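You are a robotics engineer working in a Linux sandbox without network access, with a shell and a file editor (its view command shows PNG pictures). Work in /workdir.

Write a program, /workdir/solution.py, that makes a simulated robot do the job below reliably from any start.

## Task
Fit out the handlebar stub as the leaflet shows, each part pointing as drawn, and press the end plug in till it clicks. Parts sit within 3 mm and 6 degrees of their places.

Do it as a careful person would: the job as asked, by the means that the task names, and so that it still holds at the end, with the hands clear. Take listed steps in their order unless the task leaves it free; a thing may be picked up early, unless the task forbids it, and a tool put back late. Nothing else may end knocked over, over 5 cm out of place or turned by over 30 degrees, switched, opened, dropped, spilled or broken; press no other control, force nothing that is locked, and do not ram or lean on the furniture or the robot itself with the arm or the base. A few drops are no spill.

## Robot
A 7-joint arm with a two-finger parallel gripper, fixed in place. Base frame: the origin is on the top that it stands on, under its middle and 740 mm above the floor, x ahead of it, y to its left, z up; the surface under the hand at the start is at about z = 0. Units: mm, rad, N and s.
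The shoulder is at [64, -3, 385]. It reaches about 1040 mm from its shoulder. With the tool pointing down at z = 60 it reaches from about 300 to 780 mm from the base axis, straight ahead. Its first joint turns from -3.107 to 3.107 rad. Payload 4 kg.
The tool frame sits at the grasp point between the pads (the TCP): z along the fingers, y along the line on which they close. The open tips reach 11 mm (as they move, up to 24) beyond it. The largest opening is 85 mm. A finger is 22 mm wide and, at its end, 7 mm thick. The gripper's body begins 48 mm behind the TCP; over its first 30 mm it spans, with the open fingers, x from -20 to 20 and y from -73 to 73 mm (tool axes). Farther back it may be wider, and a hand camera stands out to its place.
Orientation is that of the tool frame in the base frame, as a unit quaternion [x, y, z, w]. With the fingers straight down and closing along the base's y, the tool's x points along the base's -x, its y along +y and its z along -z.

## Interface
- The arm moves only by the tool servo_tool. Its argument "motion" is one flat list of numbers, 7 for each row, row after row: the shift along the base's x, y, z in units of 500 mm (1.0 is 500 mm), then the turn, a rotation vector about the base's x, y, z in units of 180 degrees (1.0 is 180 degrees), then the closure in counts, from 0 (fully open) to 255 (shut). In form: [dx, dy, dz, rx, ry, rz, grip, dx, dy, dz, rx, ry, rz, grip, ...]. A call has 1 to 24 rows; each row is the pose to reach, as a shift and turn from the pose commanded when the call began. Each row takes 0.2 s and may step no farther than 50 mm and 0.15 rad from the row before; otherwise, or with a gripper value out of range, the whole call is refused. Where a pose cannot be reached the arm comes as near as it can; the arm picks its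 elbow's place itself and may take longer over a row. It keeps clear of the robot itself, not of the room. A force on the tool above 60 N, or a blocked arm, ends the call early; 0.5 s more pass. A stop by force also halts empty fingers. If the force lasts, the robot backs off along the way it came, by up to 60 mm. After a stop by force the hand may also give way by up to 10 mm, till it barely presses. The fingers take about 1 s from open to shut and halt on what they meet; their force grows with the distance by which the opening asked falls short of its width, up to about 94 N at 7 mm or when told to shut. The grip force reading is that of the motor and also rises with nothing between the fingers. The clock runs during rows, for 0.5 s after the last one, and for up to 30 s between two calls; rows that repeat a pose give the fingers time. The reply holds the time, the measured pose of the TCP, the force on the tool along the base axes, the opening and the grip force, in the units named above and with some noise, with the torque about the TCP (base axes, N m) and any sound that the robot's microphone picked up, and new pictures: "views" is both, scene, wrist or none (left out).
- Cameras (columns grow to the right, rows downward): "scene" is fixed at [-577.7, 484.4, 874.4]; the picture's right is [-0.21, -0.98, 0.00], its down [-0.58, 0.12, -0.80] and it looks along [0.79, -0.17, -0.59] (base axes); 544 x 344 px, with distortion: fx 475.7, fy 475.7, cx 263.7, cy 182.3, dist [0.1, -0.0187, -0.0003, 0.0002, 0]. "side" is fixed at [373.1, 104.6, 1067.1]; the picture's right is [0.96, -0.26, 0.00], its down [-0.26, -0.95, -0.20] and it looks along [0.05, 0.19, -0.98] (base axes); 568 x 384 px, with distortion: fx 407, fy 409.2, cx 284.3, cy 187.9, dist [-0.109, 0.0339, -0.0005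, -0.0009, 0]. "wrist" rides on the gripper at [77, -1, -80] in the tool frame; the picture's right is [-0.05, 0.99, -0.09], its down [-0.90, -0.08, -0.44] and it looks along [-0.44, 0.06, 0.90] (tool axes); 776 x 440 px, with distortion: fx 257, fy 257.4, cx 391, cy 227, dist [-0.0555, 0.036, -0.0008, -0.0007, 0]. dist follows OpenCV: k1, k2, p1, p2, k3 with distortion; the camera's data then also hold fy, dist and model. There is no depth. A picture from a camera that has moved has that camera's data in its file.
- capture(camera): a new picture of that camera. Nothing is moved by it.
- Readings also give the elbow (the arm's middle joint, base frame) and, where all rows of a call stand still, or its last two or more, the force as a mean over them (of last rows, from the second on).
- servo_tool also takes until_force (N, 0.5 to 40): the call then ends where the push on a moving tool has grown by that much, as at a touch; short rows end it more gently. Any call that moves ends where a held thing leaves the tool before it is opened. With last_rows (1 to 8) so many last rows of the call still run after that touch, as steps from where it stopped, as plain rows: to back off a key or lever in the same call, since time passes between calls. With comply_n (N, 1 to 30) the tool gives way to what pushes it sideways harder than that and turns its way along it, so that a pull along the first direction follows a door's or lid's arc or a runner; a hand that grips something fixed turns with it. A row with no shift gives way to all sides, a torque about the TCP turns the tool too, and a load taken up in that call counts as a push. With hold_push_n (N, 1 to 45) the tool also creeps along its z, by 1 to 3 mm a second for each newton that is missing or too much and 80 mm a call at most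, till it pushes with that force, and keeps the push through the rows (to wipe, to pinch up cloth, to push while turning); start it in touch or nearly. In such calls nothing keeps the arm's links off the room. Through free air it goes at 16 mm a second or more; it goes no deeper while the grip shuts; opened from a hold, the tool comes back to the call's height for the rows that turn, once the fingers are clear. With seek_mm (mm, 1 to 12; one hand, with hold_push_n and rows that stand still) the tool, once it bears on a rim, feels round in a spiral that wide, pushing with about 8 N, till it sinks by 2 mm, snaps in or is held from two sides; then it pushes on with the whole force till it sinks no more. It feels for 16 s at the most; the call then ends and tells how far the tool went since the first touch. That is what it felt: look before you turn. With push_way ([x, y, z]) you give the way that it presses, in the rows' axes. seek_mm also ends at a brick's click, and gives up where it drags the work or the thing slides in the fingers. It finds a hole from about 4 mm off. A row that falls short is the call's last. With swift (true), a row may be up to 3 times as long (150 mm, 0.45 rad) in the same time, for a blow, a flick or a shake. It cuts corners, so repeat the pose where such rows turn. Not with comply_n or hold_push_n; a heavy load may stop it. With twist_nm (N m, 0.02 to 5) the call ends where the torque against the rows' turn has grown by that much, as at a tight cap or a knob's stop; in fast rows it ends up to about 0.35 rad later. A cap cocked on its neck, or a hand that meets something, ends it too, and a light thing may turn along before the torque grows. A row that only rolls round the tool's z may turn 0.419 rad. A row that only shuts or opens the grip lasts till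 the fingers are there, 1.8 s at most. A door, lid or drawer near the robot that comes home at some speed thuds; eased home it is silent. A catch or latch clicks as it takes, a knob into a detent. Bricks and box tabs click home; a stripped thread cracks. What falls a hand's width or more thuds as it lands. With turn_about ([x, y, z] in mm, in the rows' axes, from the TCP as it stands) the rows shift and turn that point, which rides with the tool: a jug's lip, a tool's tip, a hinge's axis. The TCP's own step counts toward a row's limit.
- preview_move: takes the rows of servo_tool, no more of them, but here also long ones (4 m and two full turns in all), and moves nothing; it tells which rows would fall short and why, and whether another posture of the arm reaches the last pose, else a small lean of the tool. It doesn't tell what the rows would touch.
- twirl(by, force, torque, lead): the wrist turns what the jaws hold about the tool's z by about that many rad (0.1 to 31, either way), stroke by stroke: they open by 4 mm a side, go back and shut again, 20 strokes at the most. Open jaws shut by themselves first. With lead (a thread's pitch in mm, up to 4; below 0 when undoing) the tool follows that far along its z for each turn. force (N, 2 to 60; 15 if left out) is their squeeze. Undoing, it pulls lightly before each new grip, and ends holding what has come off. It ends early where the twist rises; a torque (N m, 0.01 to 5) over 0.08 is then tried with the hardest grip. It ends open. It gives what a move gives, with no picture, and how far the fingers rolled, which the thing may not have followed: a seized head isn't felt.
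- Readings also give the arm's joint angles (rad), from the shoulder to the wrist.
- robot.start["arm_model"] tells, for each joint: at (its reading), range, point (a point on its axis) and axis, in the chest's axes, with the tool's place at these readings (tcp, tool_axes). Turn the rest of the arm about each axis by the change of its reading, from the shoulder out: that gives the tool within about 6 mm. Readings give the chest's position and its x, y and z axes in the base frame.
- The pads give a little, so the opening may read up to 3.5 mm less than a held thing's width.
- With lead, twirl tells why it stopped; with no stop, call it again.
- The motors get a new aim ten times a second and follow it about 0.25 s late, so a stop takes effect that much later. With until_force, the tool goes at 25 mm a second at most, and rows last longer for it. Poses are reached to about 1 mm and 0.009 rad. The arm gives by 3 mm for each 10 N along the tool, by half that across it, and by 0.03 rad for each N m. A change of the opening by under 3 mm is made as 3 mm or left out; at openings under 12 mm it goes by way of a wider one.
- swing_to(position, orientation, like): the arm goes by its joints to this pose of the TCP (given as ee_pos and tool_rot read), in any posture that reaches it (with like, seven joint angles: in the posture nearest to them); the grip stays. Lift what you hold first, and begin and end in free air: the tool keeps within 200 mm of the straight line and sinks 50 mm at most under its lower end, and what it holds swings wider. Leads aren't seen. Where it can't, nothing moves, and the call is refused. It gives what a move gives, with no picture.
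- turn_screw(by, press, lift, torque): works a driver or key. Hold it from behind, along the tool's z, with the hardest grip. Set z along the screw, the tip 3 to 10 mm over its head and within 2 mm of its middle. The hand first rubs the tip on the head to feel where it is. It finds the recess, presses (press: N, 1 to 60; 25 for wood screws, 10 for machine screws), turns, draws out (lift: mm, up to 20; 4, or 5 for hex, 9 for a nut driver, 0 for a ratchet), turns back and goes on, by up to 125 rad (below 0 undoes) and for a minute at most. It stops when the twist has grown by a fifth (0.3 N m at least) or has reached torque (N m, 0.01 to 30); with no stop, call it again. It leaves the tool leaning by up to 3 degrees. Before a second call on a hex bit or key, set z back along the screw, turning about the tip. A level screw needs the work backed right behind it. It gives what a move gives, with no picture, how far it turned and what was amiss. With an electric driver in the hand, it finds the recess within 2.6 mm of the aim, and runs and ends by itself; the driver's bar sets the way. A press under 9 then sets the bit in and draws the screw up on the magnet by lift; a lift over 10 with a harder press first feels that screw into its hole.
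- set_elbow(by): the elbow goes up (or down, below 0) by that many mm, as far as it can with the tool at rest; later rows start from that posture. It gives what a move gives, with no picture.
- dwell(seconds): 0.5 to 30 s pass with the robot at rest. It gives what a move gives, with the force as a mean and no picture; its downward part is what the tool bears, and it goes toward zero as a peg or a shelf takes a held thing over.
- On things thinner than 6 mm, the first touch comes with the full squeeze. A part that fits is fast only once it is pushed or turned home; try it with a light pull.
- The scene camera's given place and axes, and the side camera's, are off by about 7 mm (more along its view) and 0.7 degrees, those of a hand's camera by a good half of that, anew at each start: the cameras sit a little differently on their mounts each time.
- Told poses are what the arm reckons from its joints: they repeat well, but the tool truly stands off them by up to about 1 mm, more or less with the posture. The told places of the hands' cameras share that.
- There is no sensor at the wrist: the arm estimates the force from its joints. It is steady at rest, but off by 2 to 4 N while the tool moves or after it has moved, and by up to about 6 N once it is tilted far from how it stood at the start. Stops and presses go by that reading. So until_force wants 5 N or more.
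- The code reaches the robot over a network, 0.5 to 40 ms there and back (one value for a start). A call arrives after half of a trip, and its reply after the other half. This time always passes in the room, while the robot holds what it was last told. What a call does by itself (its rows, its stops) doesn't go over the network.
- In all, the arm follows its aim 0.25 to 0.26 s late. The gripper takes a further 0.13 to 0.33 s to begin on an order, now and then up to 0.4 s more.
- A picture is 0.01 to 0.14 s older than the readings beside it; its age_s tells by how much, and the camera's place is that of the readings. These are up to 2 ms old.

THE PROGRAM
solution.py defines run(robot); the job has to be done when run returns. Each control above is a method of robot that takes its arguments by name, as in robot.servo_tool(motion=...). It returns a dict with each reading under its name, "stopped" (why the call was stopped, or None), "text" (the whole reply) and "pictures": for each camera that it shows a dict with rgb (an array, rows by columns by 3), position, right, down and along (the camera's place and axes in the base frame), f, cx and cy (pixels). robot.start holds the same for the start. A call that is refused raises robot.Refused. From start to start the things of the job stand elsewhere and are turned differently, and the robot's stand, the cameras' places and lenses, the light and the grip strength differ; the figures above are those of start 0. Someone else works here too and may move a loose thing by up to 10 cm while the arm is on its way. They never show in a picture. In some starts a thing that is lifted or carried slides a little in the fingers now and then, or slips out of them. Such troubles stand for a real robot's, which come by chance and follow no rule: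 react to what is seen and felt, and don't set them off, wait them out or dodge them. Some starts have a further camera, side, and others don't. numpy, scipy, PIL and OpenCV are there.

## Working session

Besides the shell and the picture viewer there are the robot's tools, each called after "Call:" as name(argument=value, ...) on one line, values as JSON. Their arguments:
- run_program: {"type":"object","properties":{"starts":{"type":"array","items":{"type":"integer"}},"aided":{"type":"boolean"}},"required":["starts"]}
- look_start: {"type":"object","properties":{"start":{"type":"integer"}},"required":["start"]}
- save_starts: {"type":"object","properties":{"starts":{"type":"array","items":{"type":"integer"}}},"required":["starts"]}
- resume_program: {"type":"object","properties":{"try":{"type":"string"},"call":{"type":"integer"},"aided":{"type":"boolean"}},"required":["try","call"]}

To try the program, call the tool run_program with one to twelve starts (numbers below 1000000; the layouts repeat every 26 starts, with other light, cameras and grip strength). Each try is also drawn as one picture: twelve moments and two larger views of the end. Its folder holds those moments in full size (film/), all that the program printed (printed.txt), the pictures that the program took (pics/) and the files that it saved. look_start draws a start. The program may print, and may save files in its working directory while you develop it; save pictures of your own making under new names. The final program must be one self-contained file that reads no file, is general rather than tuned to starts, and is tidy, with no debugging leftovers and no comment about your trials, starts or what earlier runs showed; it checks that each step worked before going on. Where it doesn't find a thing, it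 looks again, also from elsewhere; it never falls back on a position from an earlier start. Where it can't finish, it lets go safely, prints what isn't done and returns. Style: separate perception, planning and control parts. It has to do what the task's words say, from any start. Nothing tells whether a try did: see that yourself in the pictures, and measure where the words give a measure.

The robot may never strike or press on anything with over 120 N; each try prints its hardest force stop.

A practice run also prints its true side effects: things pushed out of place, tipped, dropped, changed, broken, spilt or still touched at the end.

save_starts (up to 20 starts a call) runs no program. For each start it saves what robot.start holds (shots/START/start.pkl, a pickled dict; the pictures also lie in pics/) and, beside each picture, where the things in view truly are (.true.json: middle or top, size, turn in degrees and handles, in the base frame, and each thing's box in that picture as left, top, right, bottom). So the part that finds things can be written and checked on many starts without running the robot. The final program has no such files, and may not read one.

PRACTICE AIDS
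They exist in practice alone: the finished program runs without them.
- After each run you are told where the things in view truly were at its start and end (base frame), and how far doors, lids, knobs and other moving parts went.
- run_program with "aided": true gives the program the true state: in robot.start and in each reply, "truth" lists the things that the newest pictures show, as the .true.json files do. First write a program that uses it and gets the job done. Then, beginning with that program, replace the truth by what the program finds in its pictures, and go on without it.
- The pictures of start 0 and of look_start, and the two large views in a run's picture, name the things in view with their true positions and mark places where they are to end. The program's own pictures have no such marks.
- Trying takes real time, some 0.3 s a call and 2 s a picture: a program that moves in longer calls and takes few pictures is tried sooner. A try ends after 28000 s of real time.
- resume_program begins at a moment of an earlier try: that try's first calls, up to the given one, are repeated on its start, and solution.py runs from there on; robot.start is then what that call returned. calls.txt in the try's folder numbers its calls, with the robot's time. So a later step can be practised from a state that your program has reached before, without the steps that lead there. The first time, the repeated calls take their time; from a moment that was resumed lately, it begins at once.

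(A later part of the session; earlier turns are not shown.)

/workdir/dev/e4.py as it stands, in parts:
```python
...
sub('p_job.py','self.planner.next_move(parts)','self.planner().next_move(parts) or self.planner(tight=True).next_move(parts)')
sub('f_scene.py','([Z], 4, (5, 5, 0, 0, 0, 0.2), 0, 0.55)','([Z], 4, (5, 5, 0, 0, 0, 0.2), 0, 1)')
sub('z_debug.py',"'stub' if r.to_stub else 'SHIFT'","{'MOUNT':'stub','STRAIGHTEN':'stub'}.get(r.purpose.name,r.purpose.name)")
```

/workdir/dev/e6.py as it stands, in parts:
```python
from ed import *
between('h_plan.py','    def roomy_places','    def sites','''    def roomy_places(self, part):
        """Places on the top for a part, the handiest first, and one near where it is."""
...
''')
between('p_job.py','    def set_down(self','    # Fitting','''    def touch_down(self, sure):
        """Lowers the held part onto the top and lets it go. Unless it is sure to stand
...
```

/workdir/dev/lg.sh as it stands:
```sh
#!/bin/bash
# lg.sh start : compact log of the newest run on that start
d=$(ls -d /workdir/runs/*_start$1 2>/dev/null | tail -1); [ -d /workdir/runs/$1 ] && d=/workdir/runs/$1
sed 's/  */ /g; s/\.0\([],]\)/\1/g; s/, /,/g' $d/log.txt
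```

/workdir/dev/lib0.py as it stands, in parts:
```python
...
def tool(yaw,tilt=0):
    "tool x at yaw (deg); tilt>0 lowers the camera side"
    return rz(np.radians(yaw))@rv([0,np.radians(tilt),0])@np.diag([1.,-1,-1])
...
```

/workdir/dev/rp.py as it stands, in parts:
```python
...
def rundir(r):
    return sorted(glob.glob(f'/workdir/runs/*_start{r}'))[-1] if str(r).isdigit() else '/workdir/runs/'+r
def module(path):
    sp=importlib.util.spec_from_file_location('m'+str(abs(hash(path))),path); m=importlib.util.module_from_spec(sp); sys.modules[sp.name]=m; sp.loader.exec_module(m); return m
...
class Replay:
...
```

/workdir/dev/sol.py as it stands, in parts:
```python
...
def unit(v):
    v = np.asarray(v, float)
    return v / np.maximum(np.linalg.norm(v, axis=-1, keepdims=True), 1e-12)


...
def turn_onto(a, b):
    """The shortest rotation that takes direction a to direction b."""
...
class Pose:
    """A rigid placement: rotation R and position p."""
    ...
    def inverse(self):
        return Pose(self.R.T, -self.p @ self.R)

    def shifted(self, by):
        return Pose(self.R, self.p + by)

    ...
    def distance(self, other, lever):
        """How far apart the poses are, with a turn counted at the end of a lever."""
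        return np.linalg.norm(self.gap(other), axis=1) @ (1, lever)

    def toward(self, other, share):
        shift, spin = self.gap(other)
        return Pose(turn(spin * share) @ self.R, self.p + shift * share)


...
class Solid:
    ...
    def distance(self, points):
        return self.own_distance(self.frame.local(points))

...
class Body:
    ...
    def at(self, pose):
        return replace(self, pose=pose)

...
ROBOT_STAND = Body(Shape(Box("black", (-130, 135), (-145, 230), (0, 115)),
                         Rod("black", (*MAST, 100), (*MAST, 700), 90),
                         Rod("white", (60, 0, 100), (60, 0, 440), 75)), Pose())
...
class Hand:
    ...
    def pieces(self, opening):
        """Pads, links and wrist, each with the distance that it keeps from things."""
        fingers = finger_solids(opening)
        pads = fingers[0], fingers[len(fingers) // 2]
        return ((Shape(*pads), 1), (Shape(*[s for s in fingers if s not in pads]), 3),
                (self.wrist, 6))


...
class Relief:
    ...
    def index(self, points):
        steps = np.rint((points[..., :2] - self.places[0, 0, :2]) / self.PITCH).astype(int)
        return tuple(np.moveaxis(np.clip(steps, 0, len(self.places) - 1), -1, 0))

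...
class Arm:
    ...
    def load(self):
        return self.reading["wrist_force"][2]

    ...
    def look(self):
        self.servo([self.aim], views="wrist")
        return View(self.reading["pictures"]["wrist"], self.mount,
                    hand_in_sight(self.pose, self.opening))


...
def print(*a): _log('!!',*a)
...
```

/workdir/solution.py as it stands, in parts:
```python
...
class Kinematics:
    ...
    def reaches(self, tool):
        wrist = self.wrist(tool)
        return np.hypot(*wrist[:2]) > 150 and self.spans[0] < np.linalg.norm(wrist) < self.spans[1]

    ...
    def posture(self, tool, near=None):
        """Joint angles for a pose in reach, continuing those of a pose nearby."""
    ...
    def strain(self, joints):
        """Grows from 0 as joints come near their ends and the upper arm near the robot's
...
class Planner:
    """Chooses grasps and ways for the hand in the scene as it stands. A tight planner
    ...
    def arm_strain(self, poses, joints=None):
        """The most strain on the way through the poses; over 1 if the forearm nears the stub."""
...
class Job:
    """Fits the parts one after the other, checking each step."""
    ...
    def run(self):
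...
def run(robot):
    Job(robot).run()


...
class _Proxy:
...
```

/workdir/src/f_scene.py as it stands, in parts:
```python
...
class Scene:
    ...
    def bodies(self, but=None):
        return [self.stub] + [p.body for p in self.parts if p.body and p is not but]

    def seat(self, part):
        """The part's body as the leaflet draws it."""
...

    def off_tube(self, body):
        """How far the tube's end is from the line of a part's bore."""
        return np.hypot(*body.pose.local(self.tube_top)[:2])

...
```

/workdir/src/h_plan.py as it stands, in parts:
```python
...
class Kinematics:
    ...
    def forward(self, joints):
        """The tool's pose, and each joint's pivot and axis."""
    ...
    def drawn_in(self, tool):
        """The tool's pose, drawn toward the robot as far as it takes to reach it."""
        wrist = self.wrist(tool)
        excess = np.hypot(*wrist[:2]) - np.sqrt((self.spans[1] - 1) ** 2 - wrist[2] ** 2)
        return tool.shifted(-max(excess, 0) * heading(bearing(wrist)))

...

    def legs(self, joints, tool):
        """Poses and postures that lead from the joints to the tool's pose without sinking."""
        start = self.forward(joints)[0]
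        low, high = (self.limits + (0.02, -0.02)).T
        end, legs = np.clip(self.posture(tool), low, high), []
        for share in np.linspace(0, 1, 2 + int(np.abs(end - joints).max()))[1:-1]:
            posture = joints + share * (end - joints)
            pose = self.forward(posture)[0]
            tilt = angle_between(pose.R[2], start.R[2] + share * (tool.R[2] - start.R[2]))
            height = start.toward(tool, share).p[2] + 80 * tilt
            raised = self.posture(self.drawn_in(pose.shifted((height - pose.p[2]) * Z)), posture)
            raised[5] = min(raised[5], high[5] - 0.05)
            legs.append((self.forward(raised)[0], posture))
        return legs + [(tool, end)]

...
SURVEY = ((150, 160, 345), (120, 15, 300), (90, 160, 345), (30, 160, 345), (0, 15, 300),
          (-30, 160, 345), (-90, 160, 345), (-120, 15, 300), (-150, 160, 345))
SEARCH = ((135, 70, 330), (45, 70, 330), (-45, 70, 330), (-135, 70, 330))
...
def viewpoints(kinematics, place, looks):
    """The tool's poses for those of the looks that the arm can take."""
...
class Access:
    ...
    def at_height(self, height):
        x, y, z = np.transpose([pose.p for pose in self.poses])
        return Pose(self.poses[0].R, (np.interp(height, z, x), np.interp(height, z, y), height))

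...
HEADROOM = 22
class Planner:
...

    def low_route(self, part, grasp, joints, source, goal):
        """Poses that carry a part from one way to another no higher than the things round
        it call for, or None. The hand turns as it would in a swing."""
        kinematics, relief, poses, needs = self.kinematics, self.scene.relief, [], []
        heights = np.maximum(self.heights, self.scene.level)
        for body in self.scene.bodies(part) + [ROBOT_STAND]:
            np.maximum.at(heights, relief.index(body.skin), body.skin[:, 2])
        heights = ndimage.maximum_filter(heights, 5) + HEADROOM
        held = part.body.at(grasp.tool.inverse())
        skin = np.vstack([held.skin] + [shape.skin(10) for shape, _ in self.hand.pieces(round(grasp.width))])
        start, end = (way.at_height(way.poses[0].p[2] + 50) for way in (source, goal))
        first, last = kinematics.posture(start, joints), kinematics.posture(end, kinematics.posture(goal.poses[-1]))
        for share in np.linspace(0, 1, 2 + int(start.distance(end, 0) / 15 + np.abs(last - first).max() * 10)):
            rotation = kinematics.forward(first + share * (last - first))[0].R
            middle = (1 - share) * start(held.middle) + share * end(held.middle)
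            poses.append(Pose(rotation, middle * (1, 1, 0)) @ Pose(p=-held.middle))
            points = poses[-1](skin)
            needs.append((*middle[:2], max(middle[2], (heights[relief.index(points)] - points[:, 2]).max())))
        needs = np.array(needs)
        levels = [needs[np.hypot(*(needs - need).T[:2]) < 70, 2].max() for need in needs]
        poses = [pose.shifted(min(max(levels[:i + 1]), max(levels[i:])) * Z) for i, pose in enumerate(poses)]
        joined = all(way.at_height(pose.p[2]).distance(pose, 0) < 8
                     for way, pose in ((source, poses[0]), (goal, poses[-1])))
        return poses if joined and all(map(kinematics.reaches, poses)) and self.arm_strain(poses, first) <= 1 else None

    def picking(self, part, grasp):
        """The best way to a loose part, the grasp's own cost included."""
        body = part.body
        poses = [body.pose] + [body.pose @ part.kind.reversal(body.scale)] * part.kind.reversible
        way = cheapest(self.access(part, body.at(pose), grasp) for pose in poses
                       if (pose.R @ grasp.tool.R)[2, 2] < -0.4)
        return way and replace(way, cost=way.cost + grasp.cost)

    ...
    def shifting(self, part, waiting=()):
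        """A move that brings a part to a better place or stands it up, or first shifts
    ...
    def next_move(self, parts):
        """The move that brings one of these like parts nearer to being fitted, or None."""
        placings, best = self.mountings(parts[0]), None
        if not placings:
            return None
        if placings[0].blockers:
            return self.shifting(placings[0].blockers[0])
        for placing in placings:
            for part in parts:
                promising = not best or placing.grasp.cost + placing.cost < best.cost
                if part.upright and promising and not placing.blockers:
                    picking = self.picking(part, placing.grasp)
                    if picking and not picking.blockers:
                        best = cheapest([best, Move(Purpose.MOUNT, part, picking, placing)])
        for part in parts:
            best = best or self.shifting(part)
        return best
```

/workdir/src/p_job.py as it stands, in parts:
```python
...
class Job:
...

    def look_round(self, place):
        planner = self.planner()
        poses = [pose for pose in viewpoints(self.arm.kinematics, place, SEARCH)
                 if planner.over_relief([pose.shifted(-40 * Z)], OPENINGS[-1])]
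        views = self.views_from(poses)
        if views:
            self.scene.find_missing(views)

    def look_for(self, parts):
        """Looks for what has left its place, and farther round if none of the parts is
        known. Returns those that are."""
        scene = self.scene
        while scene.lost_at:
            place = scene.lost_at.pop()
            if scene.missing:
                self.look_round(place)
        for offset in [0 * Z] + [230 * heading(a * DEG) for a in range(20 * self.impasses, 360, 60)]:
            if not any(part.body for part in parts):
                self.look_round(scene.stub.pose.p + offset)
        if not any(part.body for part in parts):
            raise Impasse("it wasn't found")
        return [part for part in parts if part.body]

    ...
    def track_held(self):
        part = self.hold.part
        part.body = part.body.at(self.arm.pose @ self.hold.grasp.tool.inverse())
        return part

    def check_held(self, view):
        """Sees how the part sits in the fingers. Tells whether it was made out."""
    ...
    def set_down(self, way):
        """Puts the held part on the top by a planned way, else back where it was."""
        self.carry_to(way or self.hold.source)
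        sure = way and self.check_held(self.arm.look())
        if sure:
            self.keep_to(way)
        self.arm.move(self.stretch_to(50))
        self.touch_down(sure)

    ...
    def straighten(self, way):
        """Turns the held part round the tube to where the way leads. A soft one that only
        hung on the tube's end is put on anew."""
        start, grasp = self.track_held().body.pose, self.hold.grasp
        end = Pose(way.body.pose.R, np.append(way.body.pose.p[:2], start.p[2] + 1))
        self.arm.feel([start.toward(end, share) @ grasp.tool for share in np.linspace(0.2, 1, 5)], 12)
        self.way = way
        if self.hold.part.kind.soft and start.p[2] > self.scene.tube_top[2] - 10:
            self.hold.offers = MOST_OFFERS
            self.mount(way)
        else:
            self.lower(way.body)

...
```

```bash
cd /workdir; dev/lg.sh 28 | grep 'follow stub bar' | grep 'sup 0.[0-3]' | cut -c1-150;  cd dev; python - <<'E'
import pickle,numpy as np
R=pickle.load(open('/workdir/runs/051_start28/rec.pkl','rb'))
for i,(n,k,r) in enumerate(R):
    if i>=336 and not isinstance(r,str):
        t=[t for t in r.get('truth',[]) if 'bar end' in t['name']]
        if t and (i<375 or i%12==0): print(i,round(r['time_s']),t[0]['centre'],t[0]['yaw'],t[0].get('tilt'),r['grip_width'],r['wrist_torque'],end=' | ')
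E
grep -h 'follow stub bar' /workdir/runs/0[245][0-3]_*/log.txt | awk '{print $(NF-11),$(NF-10)}' | tr '\n' ';'
```

```text
 follow stub bar end d [0,0,1] rot [0.1,0.2,-4.7] sup 0.22>0.67 off 1.0 -4.7 merit 0.58 | err [0,1.3,-0.3] yaw 0.5 tilt 0/1
 follow stub bar end d [0.1,0,0.9] rot [0.1,0.3,-4.5] sup 0.24>0.69 off 0.9 -4.5 merit 0.60 | err [0.1,1.4,-0.5] yaw -0.3 tilt 0/1
 follow stub bar end d [0.1,-0,0.8] rot [0.1,0.3,-3.6] sup 0.25>0.69 off 0.8 -3.6 merit 0.60 | err [0.1,0.3,0.5] yaw -0.4 tilt 0/1
 follow stub bar end d [-0.1,-0.1,0.3] rot [0,-0.1,0.1] sup 0.39>0.46 off 1.2 -3.3 merit 0.59 | err [0,-0,0.8] yaw -0.1 tilt 1/1
 follow stub bar end d [0.2,-0.1,0.8] rot [0.1,0.3,-4.2] sup 0.24>0.69 off 0.8 -4.2 merit 0.59 | err [0.2,0.3,0.5] yaw 0.1 tilt 0/1
 follow stub bar end d [-0,-0.1,0.4] rot [0,0,0.1] sup 0.38>0.47 off 1.3 -3.9 merit 0.60 | err [0.3,0,0.7] yaw 0.3 tilt 1/1
 follow stub bar end d [0,0.1,0.8] rot [0,0.3,-3.2] sup 0.25>0.67 off 0.8 -3.2 merit 0.59 | err [0,0.4,0.5] yaw 0.1 tilt 0/1
 follow stub bar end d [0,0,0.7] rot [0.1,0.4,-4.1] sup 0.25>0.69 off 0.7 -4.1 merit 0.60 | err [0,0.4,0.3] yaw 0.1 tilt 0/1
336 848 [447.0, 307.0, 240.0] 4.0 1 34.0 [-0.02, 0.22, -0.01] | 337 849 [446.0, 308.0, 222.0] 4.0 1 34.0 [-0.16, 0.31, 0.17] | 338 850 [447.0, 308.0, 223.0] 4.0 1 34.0 [-0.16, 0.3, 0.18] | 339 851 [447.0, 308.0, 221.0] 4.0 1 34.0 [-0.18, 0.05, 0.18] | 340 855 [448.0, 307.0, 210.0] 4.0 1 34.0 [-0.2, 0.37, 0.22] | 341 856 [448.0, 307.0, 210.0] 4.0 1 34.0 [-0.21, 0.37, 0.22] | 342 858 [448.0, 307.0, 193.0] 4.0 1 34.0 [-0.06, -0.06, 0.04] | 343 859 [448.0, 303.0, 192.0] -1.0 1 42.8 [0.18, -0.14, 0.13] | 344 861 [448.0, 303.0, 192.0] -1.0 1 42.8 [-0.05, 0.05, -0.23] | 345 863 [448.0, 303.0, 192.0] -1.0 1 85.2 [-0.05, 0.04, -0.24] | 346 866 [448.0, 303.0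, 192.0] -1.0 1 85.2 [0.04, 0.28, -0.02] | 347 868 [448.0, 303.0, 192.0] -1.0 1 85.2 [-0.1, 0.36, 0.13] | 348 868 [448.0, 303.0, 192.0] -1.0 1 85.2 [-0.09, 0.35, 0.12] | 349 871 [448.0, 303.0, 192.0] -1.0 1 85.2 [0.33, -0.36, 0.05] | 350 874 [448.0, 303.0, 192.0] -1.0 1 85.2 [0.01, 0.08, -0.03] | 351 877 [448.0, 303.0, 192.0] -1.0 1 85.2 [-0.06, -0.05, -0.17] | 352 877 [448.0, 303.0, 192.0] -1.0 1 85.2 [-0.07, -0.05, -0.15] | 353 881 [448.0, 303.0, 192.0] -1.0 1 85.2 [-0.27, 0.14, -0.08] | 354 884 [448.0, 303.0, 192.0] -1.0 1 85.2 [-0.16, -0.08, -0.04] | 355 885 [448.0, 303.0, 192.0] -1.0 1 85.2 [-0.15, -0.07, -0.04] | 356 891 [448.0, 303.0, 192.0] -1.0 1 85.2 [-0.11, 0.08, -0.05] | 357 895 [448.0, 303.0, 192.0] -1.0 1 85.2 [-0.05, 0.1, 0.13] | 358 898 [448.0, 303.0, 192.0] -1.0 1 85.2 [-0.04, 0.07, 0.23] | 359 901 [448.0, 303.0, 192.0] -1.0 1 85.2 [-0.01, -0.21, 0.12] | 360 903 [448.0, 303.0, 192.0] -1.0 1 43.6 [-0.02, -0.21, 0.12] | 361 904 [448.0, 303.0, 192.0] -1.0 1 43.6 [-0.02, -0.21, 0.12] | 362 904 [448.0, 303.0, 192.0] -1.0 1 43.6 [-0.01, -0.21, 0.12] | 363 906 [448.0, 303.0, 192.0] -1.0 1 43.6 [-0.01, -0.19, 0.12] | 364 906 [448.0, 303.0, 192.0] -1.0 1 43.6 [-0.01, -0.2, 0.12] | 365 910 [448.0, 303.0, 192.0] -1.0 1 43.6 [-0.09, 0.0, 0.25] | 366 911 [448.0, 303.0, 192.0] -1.0 1 43.6 [-0.1, 0.0, 0.25] | 367 914 [448.0, 303.0, 192.0] -1.0 1 43.6 [0.03, 0.25, 0.2] | 368 915 [448.0, 303.0, 192.0] -1.0 1 43.6 [0.03, 0.26, 0.2] | 369 917 [448.0, 301.0, 192.0] -3.0 1 33.6 [-0.08, 0.31, 0.31] | 370 920 [448.0, 305.0, 193.0] 1.0 0 33.6 [0.02, 0.02, -0.16] | 371 921 [448.0, 303.0, 192.0] 0.0 1 43.6 [0.09, 0.12, 0.01] | 372 923 [448.0, 303.0, 192.0] 0.0 1 43.6 [-0.26, -0.27, -0.04] | 373 925 [448.0, 303.0, 192.0] 0.0 1 85.2 [-0.21, -0.29, 0.04] | 374 927 [448.0, 303.0, 192.0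] 0.0 1 85.2 [-0.04, 0.45, -0.07] | 384 954 [448.0, 303.0, 192.0] 0.0 1 85.2 [-0.04, 0.09, 0.09] | 396 976 [448.0, 301.0, 192.0] -3.0 0 34.0 [0.16, 0.09, 0.13] | 408 1002 [448.0, 304.0, 191.0] 1.0 1 85.2 [-0.01, 0.09, 0.12] | 420 1029 [448.0, 304.0, 191.0] 1.0 1 42.8 [-0.06, 0.05, 0.21] | 432 1053 [448.0, 304.0, 191.0] 0.0 1 85.2 [-0.08, 0.0, -0.03] | 444 1082 [448.0, 304.0, 191.0] 0.0 1 43.2 [-0.05, 0.13, 0.0] | 456 1103 [448.0, 304.0, 191.0] 1.0 1 85.2 [-0.08, 0.28, 0.31] | 468 1137 [448.0, 304.0, 191.0] 1.0 1 44.0 [-0.06, 0.0, 0.12] | 480 1156 [448.0, 304.0, 191.0] 0.0 1 43.6 [0.01, -0.11, 0.03] | 492 1185 [448.0, 304.0, 191.0] 0.0 1 47.2 [0.11, 0.5, 0.15] | 504 1210 [448.0, 304.0, 191.0] 0.0 1 29.2 [-0.08, -0.06, 0.23] | 516 1230 [448.0, 304.0, 191.0] 0.0 1 85.2 [0.11, 0.32, 0.25] | 528 1263 [448.0, 304.0, 191.0] 0.0 1 85.2 [0.01, -0.36, 0.02] | 540 1291 [448.0, 304.0, 191.0] 0.0 1 85.2 [0.1, -0.07, -0.06] | -0.5 merit;-0.5 merit;-0.5 merit;-0.5 merit;-0.3 merit;-0.2 merit;-0.2 merit;-0.8 merit;-0.8 merit;-0.7 merit;-0.8 merit;-0.9 merit;-0.8 merit;6.1 merit;6.3 merit;6.4 merit;6.6 merit;6.5 merit;-0.4 merit;-0.2 merit;-0.2 merit;0.0 merit;0.0 merit;0.1 merit;0.2 merit;0.1 merit;0.2 merit;-1.2 merit;-1.2 merit;-1.2 merit;-1.6 merit;-1.5 merit;-1.5 merit;-0.7 merit;-0.8 merit;-0.8 merit;0.5 merit;0.4 merit;0.5 merit;-1.0 merit;-1.0 merit;-1.0 merit;-0.0 merit;0.0 merit;0.1 merit;-1.0 merit;-0.2 merit;-0.1 merit;-0.3 merit;-0.8 merit;-0.7 merit;-0.7 merit;-4.7 merit;-4.6 merit;-4.6 merit;-4.6 merit;-4.6 merit;-4.5 merit;-4.3 merit;-4.3 merit;-4.4 merit;-4.3 merit;-3.6 merit;-3.4 merit;-3.4 merit;-3.4 merit;-3.3 merit;-4.2 merit;-3.9 merit;-3.9 merit;-4.0 merit;-3.9 merit;-3.2 merit;-3.1 merit;-3.1 merit;-3.0 merit;-2.9 merit;-4.1 merit;-4.1 merit;-4.1 merit;
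```

```bash
cd /workdir/dev; python - <<'E'
import pickle,numpy as np
R=pickle.load(open('/workdir/runs/051_start23/rec.pkl','rb'))
j=[i for i,r in enumerate(R) if isinstance(r[2],str)][0]
for i in range(j-18,j+8):
    n,k,r=R[i]
    if n=='swing_to' or i>j-2: print(i,n,np.round(k.get('like',[]),2),np.round(k.get('position',[])),r if isinstance(r,str) else (np.round(r['joint angles'],2),r['text'][r['text'].find('reach')-80:][:260] if 'reach' in r['text'] else ''))
print(R[0][2]['arm_model']['range'])
E
```

```text
171 swing_to [ 0.31  1.21  0.    0.4  -0.72  1.87 -1.19] [579. 371. 301.] (array([ 0.31,  1.21,  0.02,  0.4 , -0.74,  1.87, -1.19]), '')
182 servo_tool [] [] (array([ 0.3 ,  1.19, -0.02,  0.46, -0.7 ,  1.83, -1.19]), '')
183 swing_to [ 0.66  1.01 -0.01  0.85 -0.07  1.74 -0.24] [454. 342. 327.] it found no way there; nothing moved
184 servo_tool [] [] (array([ 0.42,  1.16, -0.37,  0.37, -0.09,  2.05, -0.77]), ".162, -0.368, 0.368, -0.093, 2.049, -0.771]\nelbow: [414.0, 153.0, 553.9]\nout of reach, approached as far as the arm can: row 14 (row 14: joint 6 at its end (1 is at the shoulder); short by 7.0 mm and 0.07 rad)\njoints allow a turn about the tool's z of: [2.269,")
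185 swing_to [ 0.42  0.73 -0.18  1.32  0.84  1.26  0.02] [638. 112. 367.] it found no way there; nothing moved
186 servo_tool [] [] (array([ 0.42,  1.16, -0.36,  0.37, -0.07,  2.05, -0.73]), " 1.155, -0.36, 0.372, -0.07, 2.053, -0.731]\nelbow: [412.9, 151.9, 557.1]\nout of reach, approached as far as the arm can: row 2 (row 2: joint 6 at its end (1 is at the shoulder); short by 9.0 mm and 0.052 rad)\njoints allow a turn about the tool's z of: [2.269, ")
187 swing_to [ 0.55  1.07 -0.24  0.61  0.25  1.68  0.04] [567. 341. 347.] it found no way there; nothing moved
188 servo_tool [] [] (array([ 0.42,  1.15, -0.42,  0.38,  0.01,  2.05, -0.69]), " 1.147, -0.417, 0.375, 0.01, 2.046, -0.688]\nelbow: [410.9, 152.2, 560.1]\nout of reach, approached as far as the arm can: row 2 (row 2: joint 6 at its end (1 is at the shoulder); short by 6.0 mm and 0.052 rad)\njoints allow a turn about the tool's z of: [2.443, ")
189 swing_to [ 0.33  1.01 -0.21  0.75 -0.45  1.48 -1.13] [573. 407. 321.] (array([ 0.32,  1.  , -0.22,  0.71, -0.43,  1.53, -1.16]), '')
190 swing_to [ 0.23  0.88  0.    1.13 -0.9   0.92 -1.57] [709. 350. 300.] (array([ 0.22,  0.88, -0.02,  1.14, -0.88,  0.91, -1.57]), '')
[[-3.05433, 3.05433], [-2.19911, 2.19911], [-3.05433, 3.05433], [0.03491, 2.53073], [-3.05433, 3.05433], [-2.04204, 2.04204], [-3.05433, 3.05433]]
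```

```bash
cd /workdir/dev; ls -t | head -40 | tr '\n' ' '; head -50 replay.py
```

```text
final.py sol.py src_old3 falls.py slips.py x_cycle.py src_old2 x_wring.py x_rock.py x_wall3.py x_wall2.py x_wall.py x_grip11.py t40.py x_grip.py x_grip10.py x_grip9.py x_grip8.py x_grip7.py x_grip6.py x_grip5.py x_grip4.py t32.py x_grip2.py t33.py x_grip3.py t30.py t11.py t31.py t29.py ed.py t28.py t27.py t26.py t25.py t24.py sm.py x_drop.py e6.py e5.py head: cannot open 'replay.py' for reading: No such file or directory
```

```bash
cd /workdir/dev; ls *.py | tr '\n' ' '; grep -l "rec.pkl" *.py | tr '\n' ' '; for f in rp.py t32.py; do [ -f $f ] && (echo "## $f"; head -40 $f); done
```

```text
d.py dims.py e1.py e2.py e3.py e4.py e5.py e6.py ed.py exp1.py falls.py final.py leaf.py lib0.py m1.py m2.py map.py measure.py ov.py pics.py rp.py sc.py shots.py slips.py sm.py sol.py t1.py t10.py t11.py t12.py t13.py t14.py t15.py t16.py t17.py t18.py t19.py t2.py t20.py t21.py t22.py t23.py t24.py t25.py t26.py t27.py t28.py t29.py t3.py t30.py t31.py t32.py t33.py t4.py t40.py t5.py t6.py t7.py t8.py t9.py u.py x_cycle.py x_drop.py x_grip.py x_grip10.py x_grip11.py x_grip2.py x_grip3.py x_grip4.py x_grip5.py x_grip6.py x_grip7.py x_grip8.py x_grip9.py x_rock.py x_wall.py x_wall2.py x_wall3.py x_wring.py d.py e3.py ov.py pics.py rp.py sol.py t12.py t25.py t26.py t27.py t28.py t33.py ## rp.py
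"""offline replay of a recorded try"""
import sys,glob,pickle,importlib.util; sys.path.insert(0,'/workdir/dev')
import numpy as np, cv2
from u import mont,show
def rundir(r):
    return sorted(glob.glob(f'/workdir/runs/*_start{r}'))[-1] if str(r).isdigit() else '/workdir/runs/'+r
def module(path):
    sp=importlib.util.spec_from_file_location('m'+str(abs(hash(path))),path); m=importlib.util.module_from_spec(sp); sys.modules[sp.name]=m; sp.loader.exec_module(m); return m
def full(r):
    r=dict(r); r['pictures']={k:dict(p,rgb=cv2.imdecode(p['rgb'],1)) for k,p in r['pictures'].items()}; return r
class End(BaseException): pass
class Replay:
    class Refused(Exception): pass
    def __init__(s,rec,upto): s.rec=rec; s.i=0; s.upto=upto; s.start=full(rec[0][2])
    def __getattr__(s,name):
        def f(**k):
            s.i+=1
            if s.i>s.upto or s.i>=len(s.rec): raise End
            n,kk,r=s.rec[s.i]; assert n==name,(s.i,n,name)
            if isinstance(r,str): raise s.Refused(r)
            return full(r)
        return f
def replay(r,upto=1e9,new=False):
    d=rundir(r); M=module('/workdir/dev/sol.py' if new else d+'/solution.py'); rec=pickle.load(open(d+'/rec.pkl','rb'))
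    job=M.Job(M._Proxy(Replay(rec,upto)))
    try: job.run()
    except End: pass
    return M,job
## t32.py
import glob,re,os,sys
for d in sorted(sum([glob.glob('runs/'+a+'*') for a in sys.argv[1:]],[])):
    if not os.path.exists(d+'/log.txt'): continue
    L=open(d+'/log.txt').read().split('\n'); sc=[re.search(r'\] (\d\.\d+) top',l) for l in L if l.startswith('scene')]
    if not sc or not sc[0]: continue
    s=float(sc[0][1]); on=False; out=[]; w=''
    for l in L:
        if l.startswith('PLAN'):
            on='rubber grip' in l; cur=[l.split()[3]]
            if on: out.append(cur)
        elif on:
            m=re.search(r' w (\S+) (\S+)',l)
            if m: w=f"{31*s-float(m[1]):.1f}/{float(m[2]):.1f}"
            m=re.search(r'follow hand rubber grip (LOST)? d \[(\S+), (\S+), (\S+)\]',l)
            if m: cur.append((w+':' if w not in ''.join(cur[-3:]) else '')+(m[1] or f"{float(m[4]):.0f}"))
            if 'thud' in l: cur.append('thud')
            if 'THREADED' in l: cur.append('OK')
            if 'CRADLE' in l: cur.append('ask'+l.split()[2])
            if 'left the tool' in l: cur.append('LEFT')
            if 'go onto' in l: cur.append('NOGO')
    if out: print(d[5:],s,'\n    '+'\n    '.join(' '.join(c[:14]) for c in out[:7] if len(c)>1))
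```

```bash
cd /workdir; sed -n '/^class Search/,$p' src/d_find.py; dev/lg.sh 23 | grep -n 'PIC\|locate\|!!' | awk '/hand has no way/{f=1} f' | head -22 | cut -c1-100
```

```text
class Search:
    """Looks for one shape in some views, beside bodies that are known. If it stands
    alone on the top, these and all bulky things are left out of the pictures."""

    def __init__(self, shape, scale, views, palette, known=(), alone=True):
        self.shape, self.scale, self.views, self.known = shape, scale, views, known
        width = np.ptp(shape.corners, axis=0).min() + 40
        self.open = [np.float32(~(view.mask(known) | palette.bulk(view, width) if alone else view.mask([])))
                     for view in views]
        self.evidence = [{name: palette.evidence(view, name) * unmasked for name in shape.paint}
                         for view, unmasked in zip(views, self.open)]

    def seeds(self, places, allowed, count):
        """Those of a grid of places round which the shape's colours gather most."""
        seen = sum(sample(o, v.project(places)) for v, o in zip(self.views, self.open))
        pitch, score = places[1, 0, 0] - places[0, 0, 0], 1.0 * (allowed & (seen > 1.5))
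        for name in self.shape.paint:
            total = sum(sample(e[name], v.project(places)) for v, e in zip(self.views, self.evidence))
            score *= 0.01 + ndimage.gaussian_filter(np.maximum(total / (seen + len(self.views) / 2), 0), 12 / pitch)
        peaks = (score == ndimage.maximum_filter(score, round(40 / pitch))) & (score > score.max() / 5)
        return places[peaks][np.argsort(-score[peaks])[:count]]

    def weigh(self, turns, middles, stride):
        """The colours' evidence for each place of the middle and each turn."""
        total, centre = np.zeros((len(middles), len(turns))), middles.mean(0)
        for view, evidence in zip(self.views, self.evidence):
            shifts = np.float32(view.project(middles) - view.project(centre))
            for name, (points, normals) in self.shape.paint.items():
                facing = np.float32(unit(view.pose.p - centre) @ turns @ normals[::stride].T)
                arms = (points[::stride] - self.shape.middle) * self.scale
                pixels = np.float32(view.project(centre + arms @ turns.transpose(0, 2, 1)))
                for k, shown in enumerate(facing > 0.05):
                    found = sample(evidence[name], pixels[k, shown] + shifts[:, None])
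                    total[:, k] += found @ facing[k, shown]
        return total

    def guesses(self, seeds, level, rests, yaws, stride=1):
        """Bodies that lie on the top near the seeds, the best in colour first."""
        reach = 4 * round(max(np.ptp(self.shape.corners, axis=0).max() / 9, 3))
        span, found = np.arange(-min(reach, 48), min(reach, 48) + 1, 4), []
        for rest in rests:
            turns = np.array([turn(Z * yaw) @ rest for yaw in yaws])
            height = level + 0.3 + self.shape.standing_height(rest[2]) * self.scale
            for x, y, _ in seeds:
                middles = lattice(x + span, y + span, [height]).reshape(-1, 3)
                total = self.weigh(turns, middles, stride)
                best = total.max(0)
                for k in np.flatnonzero(best >= ndimage.maximum_filter(best, 7, mode="wrap")):
                    origin = middles[total[:, k].argmax()] - turns[k] @ self.shape.middle * self.scale
                    found.append((best[k], Body(self.shape, Pose(turns[k], origin), self.scale)))
        found.sort(key=lambda guess: -guess[0])
        return [body for total, body in found if total > 0.5 * abs(found[0][0])]

    def colour_share(self, body):
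        """How much of what the views show of the body has its colours."""
        total, bound = 0, 3
        for view, evidence, unmasked in zip(self.views, self.evidence, self.open):
            eye = unit(view.pose.p - body.middle) @ body.pose.R
            for name, (points, normals) in self.shape.paint.items():
                points = body.point(points)
                weights = np.maximum(normals @ eye, 0) * view.shows(points, self.known)
                total += sample(evidence[name], view.project(points)) @ weights
                bound += sample(unmasked, view.project(points)) @ weights
        return total / bound

    def merit(self, body):
        """How well colours and edges bear the body out, from 0 to 1."""
        return np.sqrt(max(self.colour_share(body), 0) * support(body, self.views, self.known))

    def best(self, bodies, least):
        """The body of the highest merit, or None if that is too low."""
        merits = [self.merit(body) for body in bodies]
        return bodies[np.argmax(merits)] if max(merits, default=0) > least else None
723:!! Step 8,end plug: the hand has no way to it.
729: #530 1463s servo 1r [0,0,0] -> [418.6,306.9,328.2] F [-2,-1,-0] w 84.8 0.0 PIC 
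732: #533 1470s servo 1r [0,0,0] -> [500.6,363.1,327.8] F [-1,-1,0] w 84.8 0.0 PIC 
735: #536 1476s servo 1r [0,0,0] -> [556.5,281.3,327.8] F [-1,-0,0] w 84.8 0.1 PIC 
738: #539 1483s servo 1r [0,0,0] -> [474.5,225.4,327.3] F [-1,0,1] w 84.8 0.1 PIC 
739: locate end plug None None 1.5s 
746: #546 1504s servo 1r [0,0,0] -> [359.8,292.3,328.3] F [-2,0,0] w 84.8 0.2 PIC 
749: #549 1510s servo 1r [0,0,0] -> [438.6,352.7,327.6] F [-2,-0,2] w 84.8 0.1 PIC 
752: #552 1517s servo 1r [0,0,0] -> [498.4,274,328.1] F [-3,1,1] w 84.8 0.1 PIC 
755: #555 1523s servo 1r [0,0,0] -> [420.1,214,327.8] F [-2,0,0] w 84.8 0.2 PIC 
756: locate end plug None None 1.1s 
763: #562 1544s servo 1r [0,0,0] -> [577.2,378.3,327.5] F [-1,-1,-0] w 84.8 0.0 PIC 
766: #565 1550s servo 1r [0,0,0] -> [625.4,404.6,328.4] F [-2,-1,0] w 84.8 0.1 PIC 
769: #568 1556s servo 1r [0,0,0] -> [675.3,324.7,327.9] F [-1,0,0] w 84.8 0.2 PIC 
772: #571 1563s servo 1r [0,0,0] -> [629.5,293.7,328] F [-1,-0,-0] w 84.8 0.1 PIC 
773: locate end plug None None 1.1s 
780: #578 1583s servo 1r [0,0,0] -> [399.7,502,328.4] F [-0,-0,0] w 84.8 0.1 PIC 
785: #583 1596s servo 1r [0,0,0] -> [532.8,510,327.6] F [-1,0,-1] w 84.8 0.1 PIC 
788: #586 1602s servo 1r [0,0,0] -> [476.9,440.2,328] F [-1,0,0] w 84.8 0.0 PIC 
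789: locate end plug None None 1.4s 
796: #593 1623s servo 1r [0,0,0] -> [187.6,406,328.2] F [-1,0,1] w 84.8 0.1 PIC 
801: #598 1635s servo 1r [0,0,0] -> [318.8,455.8,327.9] F [-2,1,-0] w 84.8 0.1 PIC 
```

```bash
cd /workdir/dev; cat > t41.py <<'E'
import sys,pickle,copy
from rp import *
out=[]
for r in sys.argv[1:]:
    d=rundir(r); M=module(d+'/solution.py'); rec=pickle.load(open(d+'/rec.pkl','rb'))
    orig=M.Planner.low_route
    def f(self,part,grasp,joints,source,goal):
        res=orig(self,part,grasp,joints,source,goal)
        if not res or max(p.p[2] for p in res)>goal.poses[-1].p[2]:
            got={}
            def tr(frame,ev,arg):
                if frame.f_code.co_name=='low_route':
                    def loc(frame,ev,arg):
                        if ev=='return': got.update(frame.f_locals)
                        return loc
                    return loc
            sys.settrace(tr); orig(self,part,grasp,joints,source,goal); sys.settrace(None)
            P=got['poses']; k=self.kinematics; j=got['first']; S=[]
            for p in P: j=k.posture(p,j); S.append((round(k.strain(j),1),round(j[5],2)))
            st=max(1,len(P)//7)
            print(r,part.kind.name,'joined',got['joined'],'top',round(goal.poses[-1].p[2]),'reach',''.join('01'[int(k.reaches(p))] for p in P),'z',[round(p.p[2]) for p in P[::st]],'need',got['needs'][::st,2].round().tolist(),'strain',np.array(S[::st]).tolist(),self.arm_strain(P,got['first']),flush=True)
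        return res
    M.Planner.low_route=f
    job=M.Job(M._Proxy(Replay(rec,330)))
    try: job.run()
    except End: pass
E
(python t41.py 23 26 > /tmp/a.txt 2>&1 &  python t41.py 27 28 > /tmp/b.txt 2>&1; wait); cat /tmp/a.txt /tmp/b.txt | sed 's/\.0\([],]\)/\1/g; s/, /,/g'
```

```text
23 bell joined True top 301 reach 1111000000000000011111111111 z [91,103,189,258,260,259,255] need [67,74,82,90,172,241,245] strain [[0,1.57],[0,1.77],[1.7,2.12],[2.6,2.27],[1.8,2.15],[0.4,1.91],[0,1.7]] 2.7042724069484434
23 bell joined True top 301 reach 111111111111111111111111000000111111111111 z [91,103,118,133,195,262,258] need [67,78,89,100,112,176,238] strain [[0,0.51],[0,0.82],[0,1.18],[0,1.53],[0.2,1.88],[1.2,2.04],[0.1,1.86]] 1.527595898922686
26 gear shifter joined True top 291 reach 011111111111111111111111111111111111111111111111111111111 z [85,175,236,242,243,244,244,244] need [58,61,64,66,173,218,223,222] strain [[0,0.54],[0,0.7],[0,1.16],[0,1.38],[0,1.41],[0,1.25],[0,0.94],[0,0.53]] 0
26 lock ring joined True top 290 reach 1111111111111111111111111111111111111111 z [235,287,286,525,525,526,527,529] need [55,63,211,267,269,503,497,435] strain [[0,0.54],[0,0.85],[0,1.12],[0,1.52],[0,1.73],[0.5,1.92],[1.5,2.1],[2.6,2.28]] 3.4712650504764913
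27 bell joined True top 300 reach 11111111111111111111111111111110 z [86,538,552,550,550,551,553,557] need [63,69,76,505,551,548,517,248] strain [[0,0.88],[0,1.15],[0,1.32],[0,1.46],[0,1.6],[0,1.74],[0.3,1.89],[1.4,2.07]] 2.4749772046989023
27 rubber grip joined True top 390 reach 111111111111111111111111111111111 z [393,391,390,338,339,340,342,343,342] need [327,108,123,138,153,168,183,277,275] strain [[0,1.55],[0,1.66],[0,1.78],[0,1.77],[0.2,1.87],[0.5,1.92],[0.4,1.92],[0,1.84],[0,1.73]] 0.5191184330380023
28 bell joined True top 301 reach 1111000000000000000000000000000001111111 z [81,93,105,115,377,396,394,390] need [61,69,77,86,94,102,380,245] strain [[0,1.28],[0,1.55],[0,1.82],[0.6,1.94],[3.1,2.35],[3.6,2.44],[3.8,2.47],[1.9,2.16]] 3.788460350323616
28 lock ring joined True top 301 reach 1111111111111111111111111110000000000111111111111111111 z [496,506,505,505,503,447,255,255] need [47,435,484,462,81,90,126,232] strain [[0,0.71],[0,1.09],[0,1.52],[0.5,1.93],[3.2,2.38],[4.5,2.59],[0.2,1.88],[0,1.7]] 4.463672188685081
28 rubber grip joined True top 393 reach 1111111111111111111 z [492,492,492,492,492,492,492,492,492,492] need [89,103,116,382,410,421,421,407,373,278] strain [[0,1.34],[0,1.4],[0,1.46],[0,1.52],[0,1.59],[0,1.65],[0,1.71],[0,1.77],[0,1.83],[0.3,1.89]] 0.304231720494206
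```

```bash
cd /workdir; python - <<'E'
import sys; sys.path.insert(0,'/workdir/dev'); from ed import *
between('h_plan.py','    def low_route(','    def picking(','''    def low_route(self, part, grasp, joints, source, goal):
        """Poses that carry a part from one way to another no higher than the things round
        it call for, or None."""
        kinematics, relief, held = self.kinematics, self.scene.relief, part.body.at(grasp.tool.inverse())
        heights = np.maximum(self.heights, self.scene.level)
        for body in self.scene.bodies(part) + [ROBOT_STAND]:
            np.maximum.at(heights, relief.index(body.skin), body.skin[:, 2])
        heights = ndimage.maximum_filter(heights, 5) + HEADROOM
        skin = np.vstack([held.skin] + [shape.skin(10) for shape, _ in self.hand.pieces(round(grasp.width))])
        line = kinematics.line(joints, *(way.at_height(way.poses[0].p[2] + 50) for way in (source, goal)))
        places = np.array([pose.p for pose in line])
        lifts = [max(0, (heights[relief.index(points)] - points[:, 2]).max()) for points in (p(skin) for p in line)]
        needs = np.minimum(places[:, 2] + lifts, max(source.poses[-1].p[2], goal.poses[-1].p[2]))
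        levels = [needs[np.hypot(*(places - place).T[:2]) < 70].max() for place in places]
        route = [kinematics.drawn_in(pose.shifted((min(max(levels[:i + 1]), max(levels[i:])) - pose.p[2]) * Z))
                 for i, pose in enumerate(line)]
        sound = all(kinematics.reaches(a) and np.hypot(*(a.p - b.p)[:2]) < 25 for a, b in zip(route, line))
        return route if sound and self.arm_strain(route, joints) <= 1 else None

''')
sub('h_plan.py','''    def legs(self, joints, tool):''','''    def line(self, joints, start, end):
        """Poses of the tool on a straight line, rolling the way that the joints allow."""
        first, last, poses = self.posture(start, joints), self.posture(end), []
        for share in np.linspace(0, 1, 2 + int(start.distance(end, 0) / 15 + np.abs(last - first).max() * 10)):
            between, rolled = start.toward(end, share), self.forward(first + share * (last - first))[0].R
            along = unit(start.R[:, 2] + share * (end.R[:, 2] - start.R[:, 2]))
            poses.append(Pose(turn_onto(rolled[:, 2], along) @ rolled, between.p))
        return poses

    def legs(self, joints, tool):''')
sub('h_plan.py','raised[5] = min(raised[5], high[5] - 0.05)','raised[5] = min(raised[5], high[5] - 0.15)')
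sub('h_plan.py','''        if placings[0].blockers:
            return self.shifting(placings[0].blockers[0])
''','''        if placings[0].blockers:
            return self.shifting(placings[0].blockers[0])
        for move in filter(None, map(self.shifting, self.scene.overhung_by(parts[0]))):
            return move
''')
sub('f_scene.py','''    def off_tube(self, body):''','''    def overhung_by(self, part):
        """The loose parts that the hand could hardly get at once this one is fitted."""
        outline = self.seat(part).skin
        return [other for other in self.loose if other.kind is not part.kind
                and np.hypot(*(outline - other.body.middle).T[:2]).min() < 30]

    def off_tube(self, body):''')
sub('p_job.py','''    def look_round(self, place):
        planner = self.planner()
        poses = [pose for pose in viewpoints(self.arm.kinematics, place, SEARCH)''','''    def look_round(self, place, looks=SEARCH):
        planner = self.planner()
        poses = [pose for pose in viewpoints(self.arm.kinematics, place, looks)''')
sub('p_job.py','''                self.look_round(scene.stub.pose.p + offset)''','''                self.look_round(scene.stub.pose.p + offset, SEARCH if offset.any() else SURVEY)''')
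sub('p_job.py','''        start, grasp = self.track_held().body.pose, self.hold.grasp
        end = Pose(''','''        self.check_held(self.arm.look())
        start, grasp = self.hold.part.body.pose, self.hold.grasp
        end = Pose(''')
E
dev/lg.sh 26 | awk '/PLAN rubber grip/{n++} n==2' | grep -v 'follow top\|swing' | sed -n '1p;11,62p' | cut -c1-150
```

```text
PLAN rubber grip stub [((0,0,82),0,0,0) open 47 n2 c0.00 at [142,334,-0] tilt 0] [((0,0,82),0,0,0) open 38 n2 c0.20 at [371,320,69] tilt 0] 0.1s
 #246 596s servo 3r [0,0,0] -> [143.8,331.2,88.3] F [0,-1,2] w 26.1 3.1 
 route (23,[167,167,170,176,182,189,305,305,305,305,305,305,305]) 0.0s
 #247 601s servo 24r [121.3,-6,188.2] -> [265.2,325.4,276.9] F [1,-0,1] w 26.1 2.9 
 #248 604s servo 12r [106,-5.1,28.4] -> [371,319.8,305] F [1,-2,2] w 26.1 3.3 
 #249 605s servo 1r [-0,0,-0.2] -> [370.9,319.6,304.7] F [0,-2,1] w 26.1 2.6 
 #250 605s servo 1r [0,0,0] -> [370.8,319.7,304.7] F [0,-2,1] w 26.1 3.0 PIC 
 follow hand rubber grip d [-2.2,0.1,3.5] rot [-0.1,1,-0] sup 0.57>0.76 | err [-3.2,-0.7,-4.3] yaw 0.0 tilt 2/0
 tube [-0.12,0,0.01]
 #251 607s servo 2r [4.1,0.4,-13.4] -> [375.3,320.2,291] F [1,1,1] w 26.1 3.7 
 #252 607s servo 1r [0,0,0] -> [375.2,320.2,291] F [1,1,2] w 26.1 3.0 PIC 
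 follow hand rubber grip d [0,-0.2,0] rot [0,0,-0] sup 0.71>0.72 | err [-4,-1,-4] yaw 0.0 tilt 0/1
 tube [0,0,-0]
 #253 609s servo 1r [0.1,-0.1,-1] -> [375.4,320.5,290] F [1,-1,2] w 26.1 3.1 
 rim 286.2 end [375.2,320.5,161.1]
 #254 610s servo 7r [0,0,-5] 9 -> [375.2,320.2,284.8] F [1,-1,3] w 26.1 2.7 
 #255 613s servo 8r [0,0,-2.5] -> [374.8,320.6,282.9] F [2,-1,2] w 25.7 3.7 
 #256 615s servo 8r [0,0,-2.5] -> [375.6,320.5,280.7] F [-0,-2,1] w 25.7 2.9 
 #257 617s servo 8r [0,0,-2.5] -> [375.1,320.1,277.8] F [1,-2,2] w 28.5 11.9 
 #258 619s servo 8r [0,0,-2.5] -> [374.9,320.2,275.5] F [1,1,2] w 28.9 15.2 
 #259 621s servo 8r [0,0,-5.7] 9 -> [375.1,320.1,271.4] F [0,0,7] w 28.9 15.4 
 #260 622s servo 1r [0,0,0] -> [375.1,320.1,271.4] F [0,0,7] w 28.9 15.2 PIC 
 follow hand rubber grip d [-1.2,-0.4,-7.1] rot [0.2,-3,0] sup 0.31>0.77 | err [-2,-1,-2.5] yaw 0.0 tilt 3/4
 #261 625s servo 24r [0,0,-93.1] 12 -> [376.1,320.1,238.7] F [0,-1,2] w 28.9 18.0 touch 
 #262 626s servo 21r [-0.9,0.4,-81.7] 12 -> [375.9,320.2,238.2] F [1,-1,2] w 28.9 17.3 touch 
 #263 628s servo 8r [0,0,-5] -> [374.8,320.1,233.3] F [0,-1,3] w 28.9 16.8 
 #264 630s servo 8r [0,0,-7] -> [374.2,320.6,229.3] F [-4,-1,9] w 28.9 15.9 
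 #265 632s servo 19r [0,0,-72.3] 12 -> [374.2,320.2,229.2] F [0,-2,3] w 28.9 16.2 touch 
 #266 633s servo 19r [0,0.4,-72.2] 12 -> [374.2,320.2,229] F [-0,-2,3] w 28.9 16.6 touch 
 #267 635s servo 8r [0,0,-5] -> [374.2,320.6,226.2] F [-4,-1,8] w 28.9 17.1 
 #268 637s servo 8r [0,0,-7] -> [374.2,320.7,222.5] F [-6,-2,15] w 28.9 16.9 
 #269 638s servo 17r [0,0,-65.5] 12 -> [373.8,320.2,223.2] F [-2,-1,5] w 28.9 16.7 touch 
 #270 639s servo 18r [0.4,0.5,-66.2] 12 -> [373.8,320.2,223.1] F [-2,0,3] w 28.9 16.5 touch 
 #271 641s servo 8r [0,0,-5] -> [373.8,320.5,221] F [-4,-1,7] w 28.9 16.6 
 #272 644s servo 8r [0,0,-7] -> [373.8,320.4,216.3] F [-6,-3,13] w 28.9 16.4 
 #273 645s servo 15r [0,0,-57] 12 -> [373.6,320,216.5] F [-2,-2,5] w 28.9 16.2 touch 
 #274 646s servo 16r [0.2,0.5,-59.5] 12 -> [373.6,320,216.3] F [-1,-1,3] w 28.9 16.7 touch 
 #275 648s servo 8r [0,0,-5] -> [373.7,320.6,212.6] F [-5,-4,5] w 28.9 16.2 
 #276 650s servo 8r [0,0,-7] -> [373.7,320.5,208.3] F [-5,-2,12] w 28.9 16.5 
!! Step 5,rubber grip: it stuck on the tube.
 #277 652s servo 10r [0,0,147.9] -> [374.8,320,352.6] F [-0,-0,1] w 28.5 14.9 
 #278 653s servo 1r [-1.1,0.5,3.6] -> [373.2,320.7,355.7] F [0,0,2] w 28.5 15.5 
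 set_down [((0,0,82),0,0,0) open 47 n2 c0.00 at [383,146,-1] tilt 0]
 #280 658s servo 1r [0,0,0] -> [383.7,146.2,349.2] F [1,-1,1] w 28.5 15.6 PIC 
 follow hand rubber grip LOST d [0,0,0] rot [0,0,0] sup 0.15>0.15 | err [0.8,-0.1,-28.8] yaw 0.0 tilt 0/2
 #281 660s servo 9r [0,0,-215.2] -> [383.6,145.7,133.6] F [1,-3,1] w 28.5 15.4 
 #282 663s servo 12r [0,0,-47] 10 -> [384.5,146,86.8] F [0,-0,0] w 28.5 14.8 
 #283 666s servo 10r [0,0,-4] 6 -> [384.2,146.2,82.8] F [1,-0,3] w 28.5 15.0 
 #284 667s servo 3r [0,0,0] -> [384.3,146.2,82.8] F [1,-0,3] w 47.2 0.0 
 forget rubber grip
 #285 672s servo 19r [0.4,-0.1,266.2] -> [384,146.4,349.9] F [0,-0,2] w 47.2 0.2 
 #286 674s servo 3r [0,0,0] -> [384.2,146.5,349.4] F [2,-0,1] w 85.0 0.1 
 #290 684s servo 1r [0,0,0] -> [318.4,170.5,328.5] F [1,-1,4] w 85.0 0.0 PIC 
```

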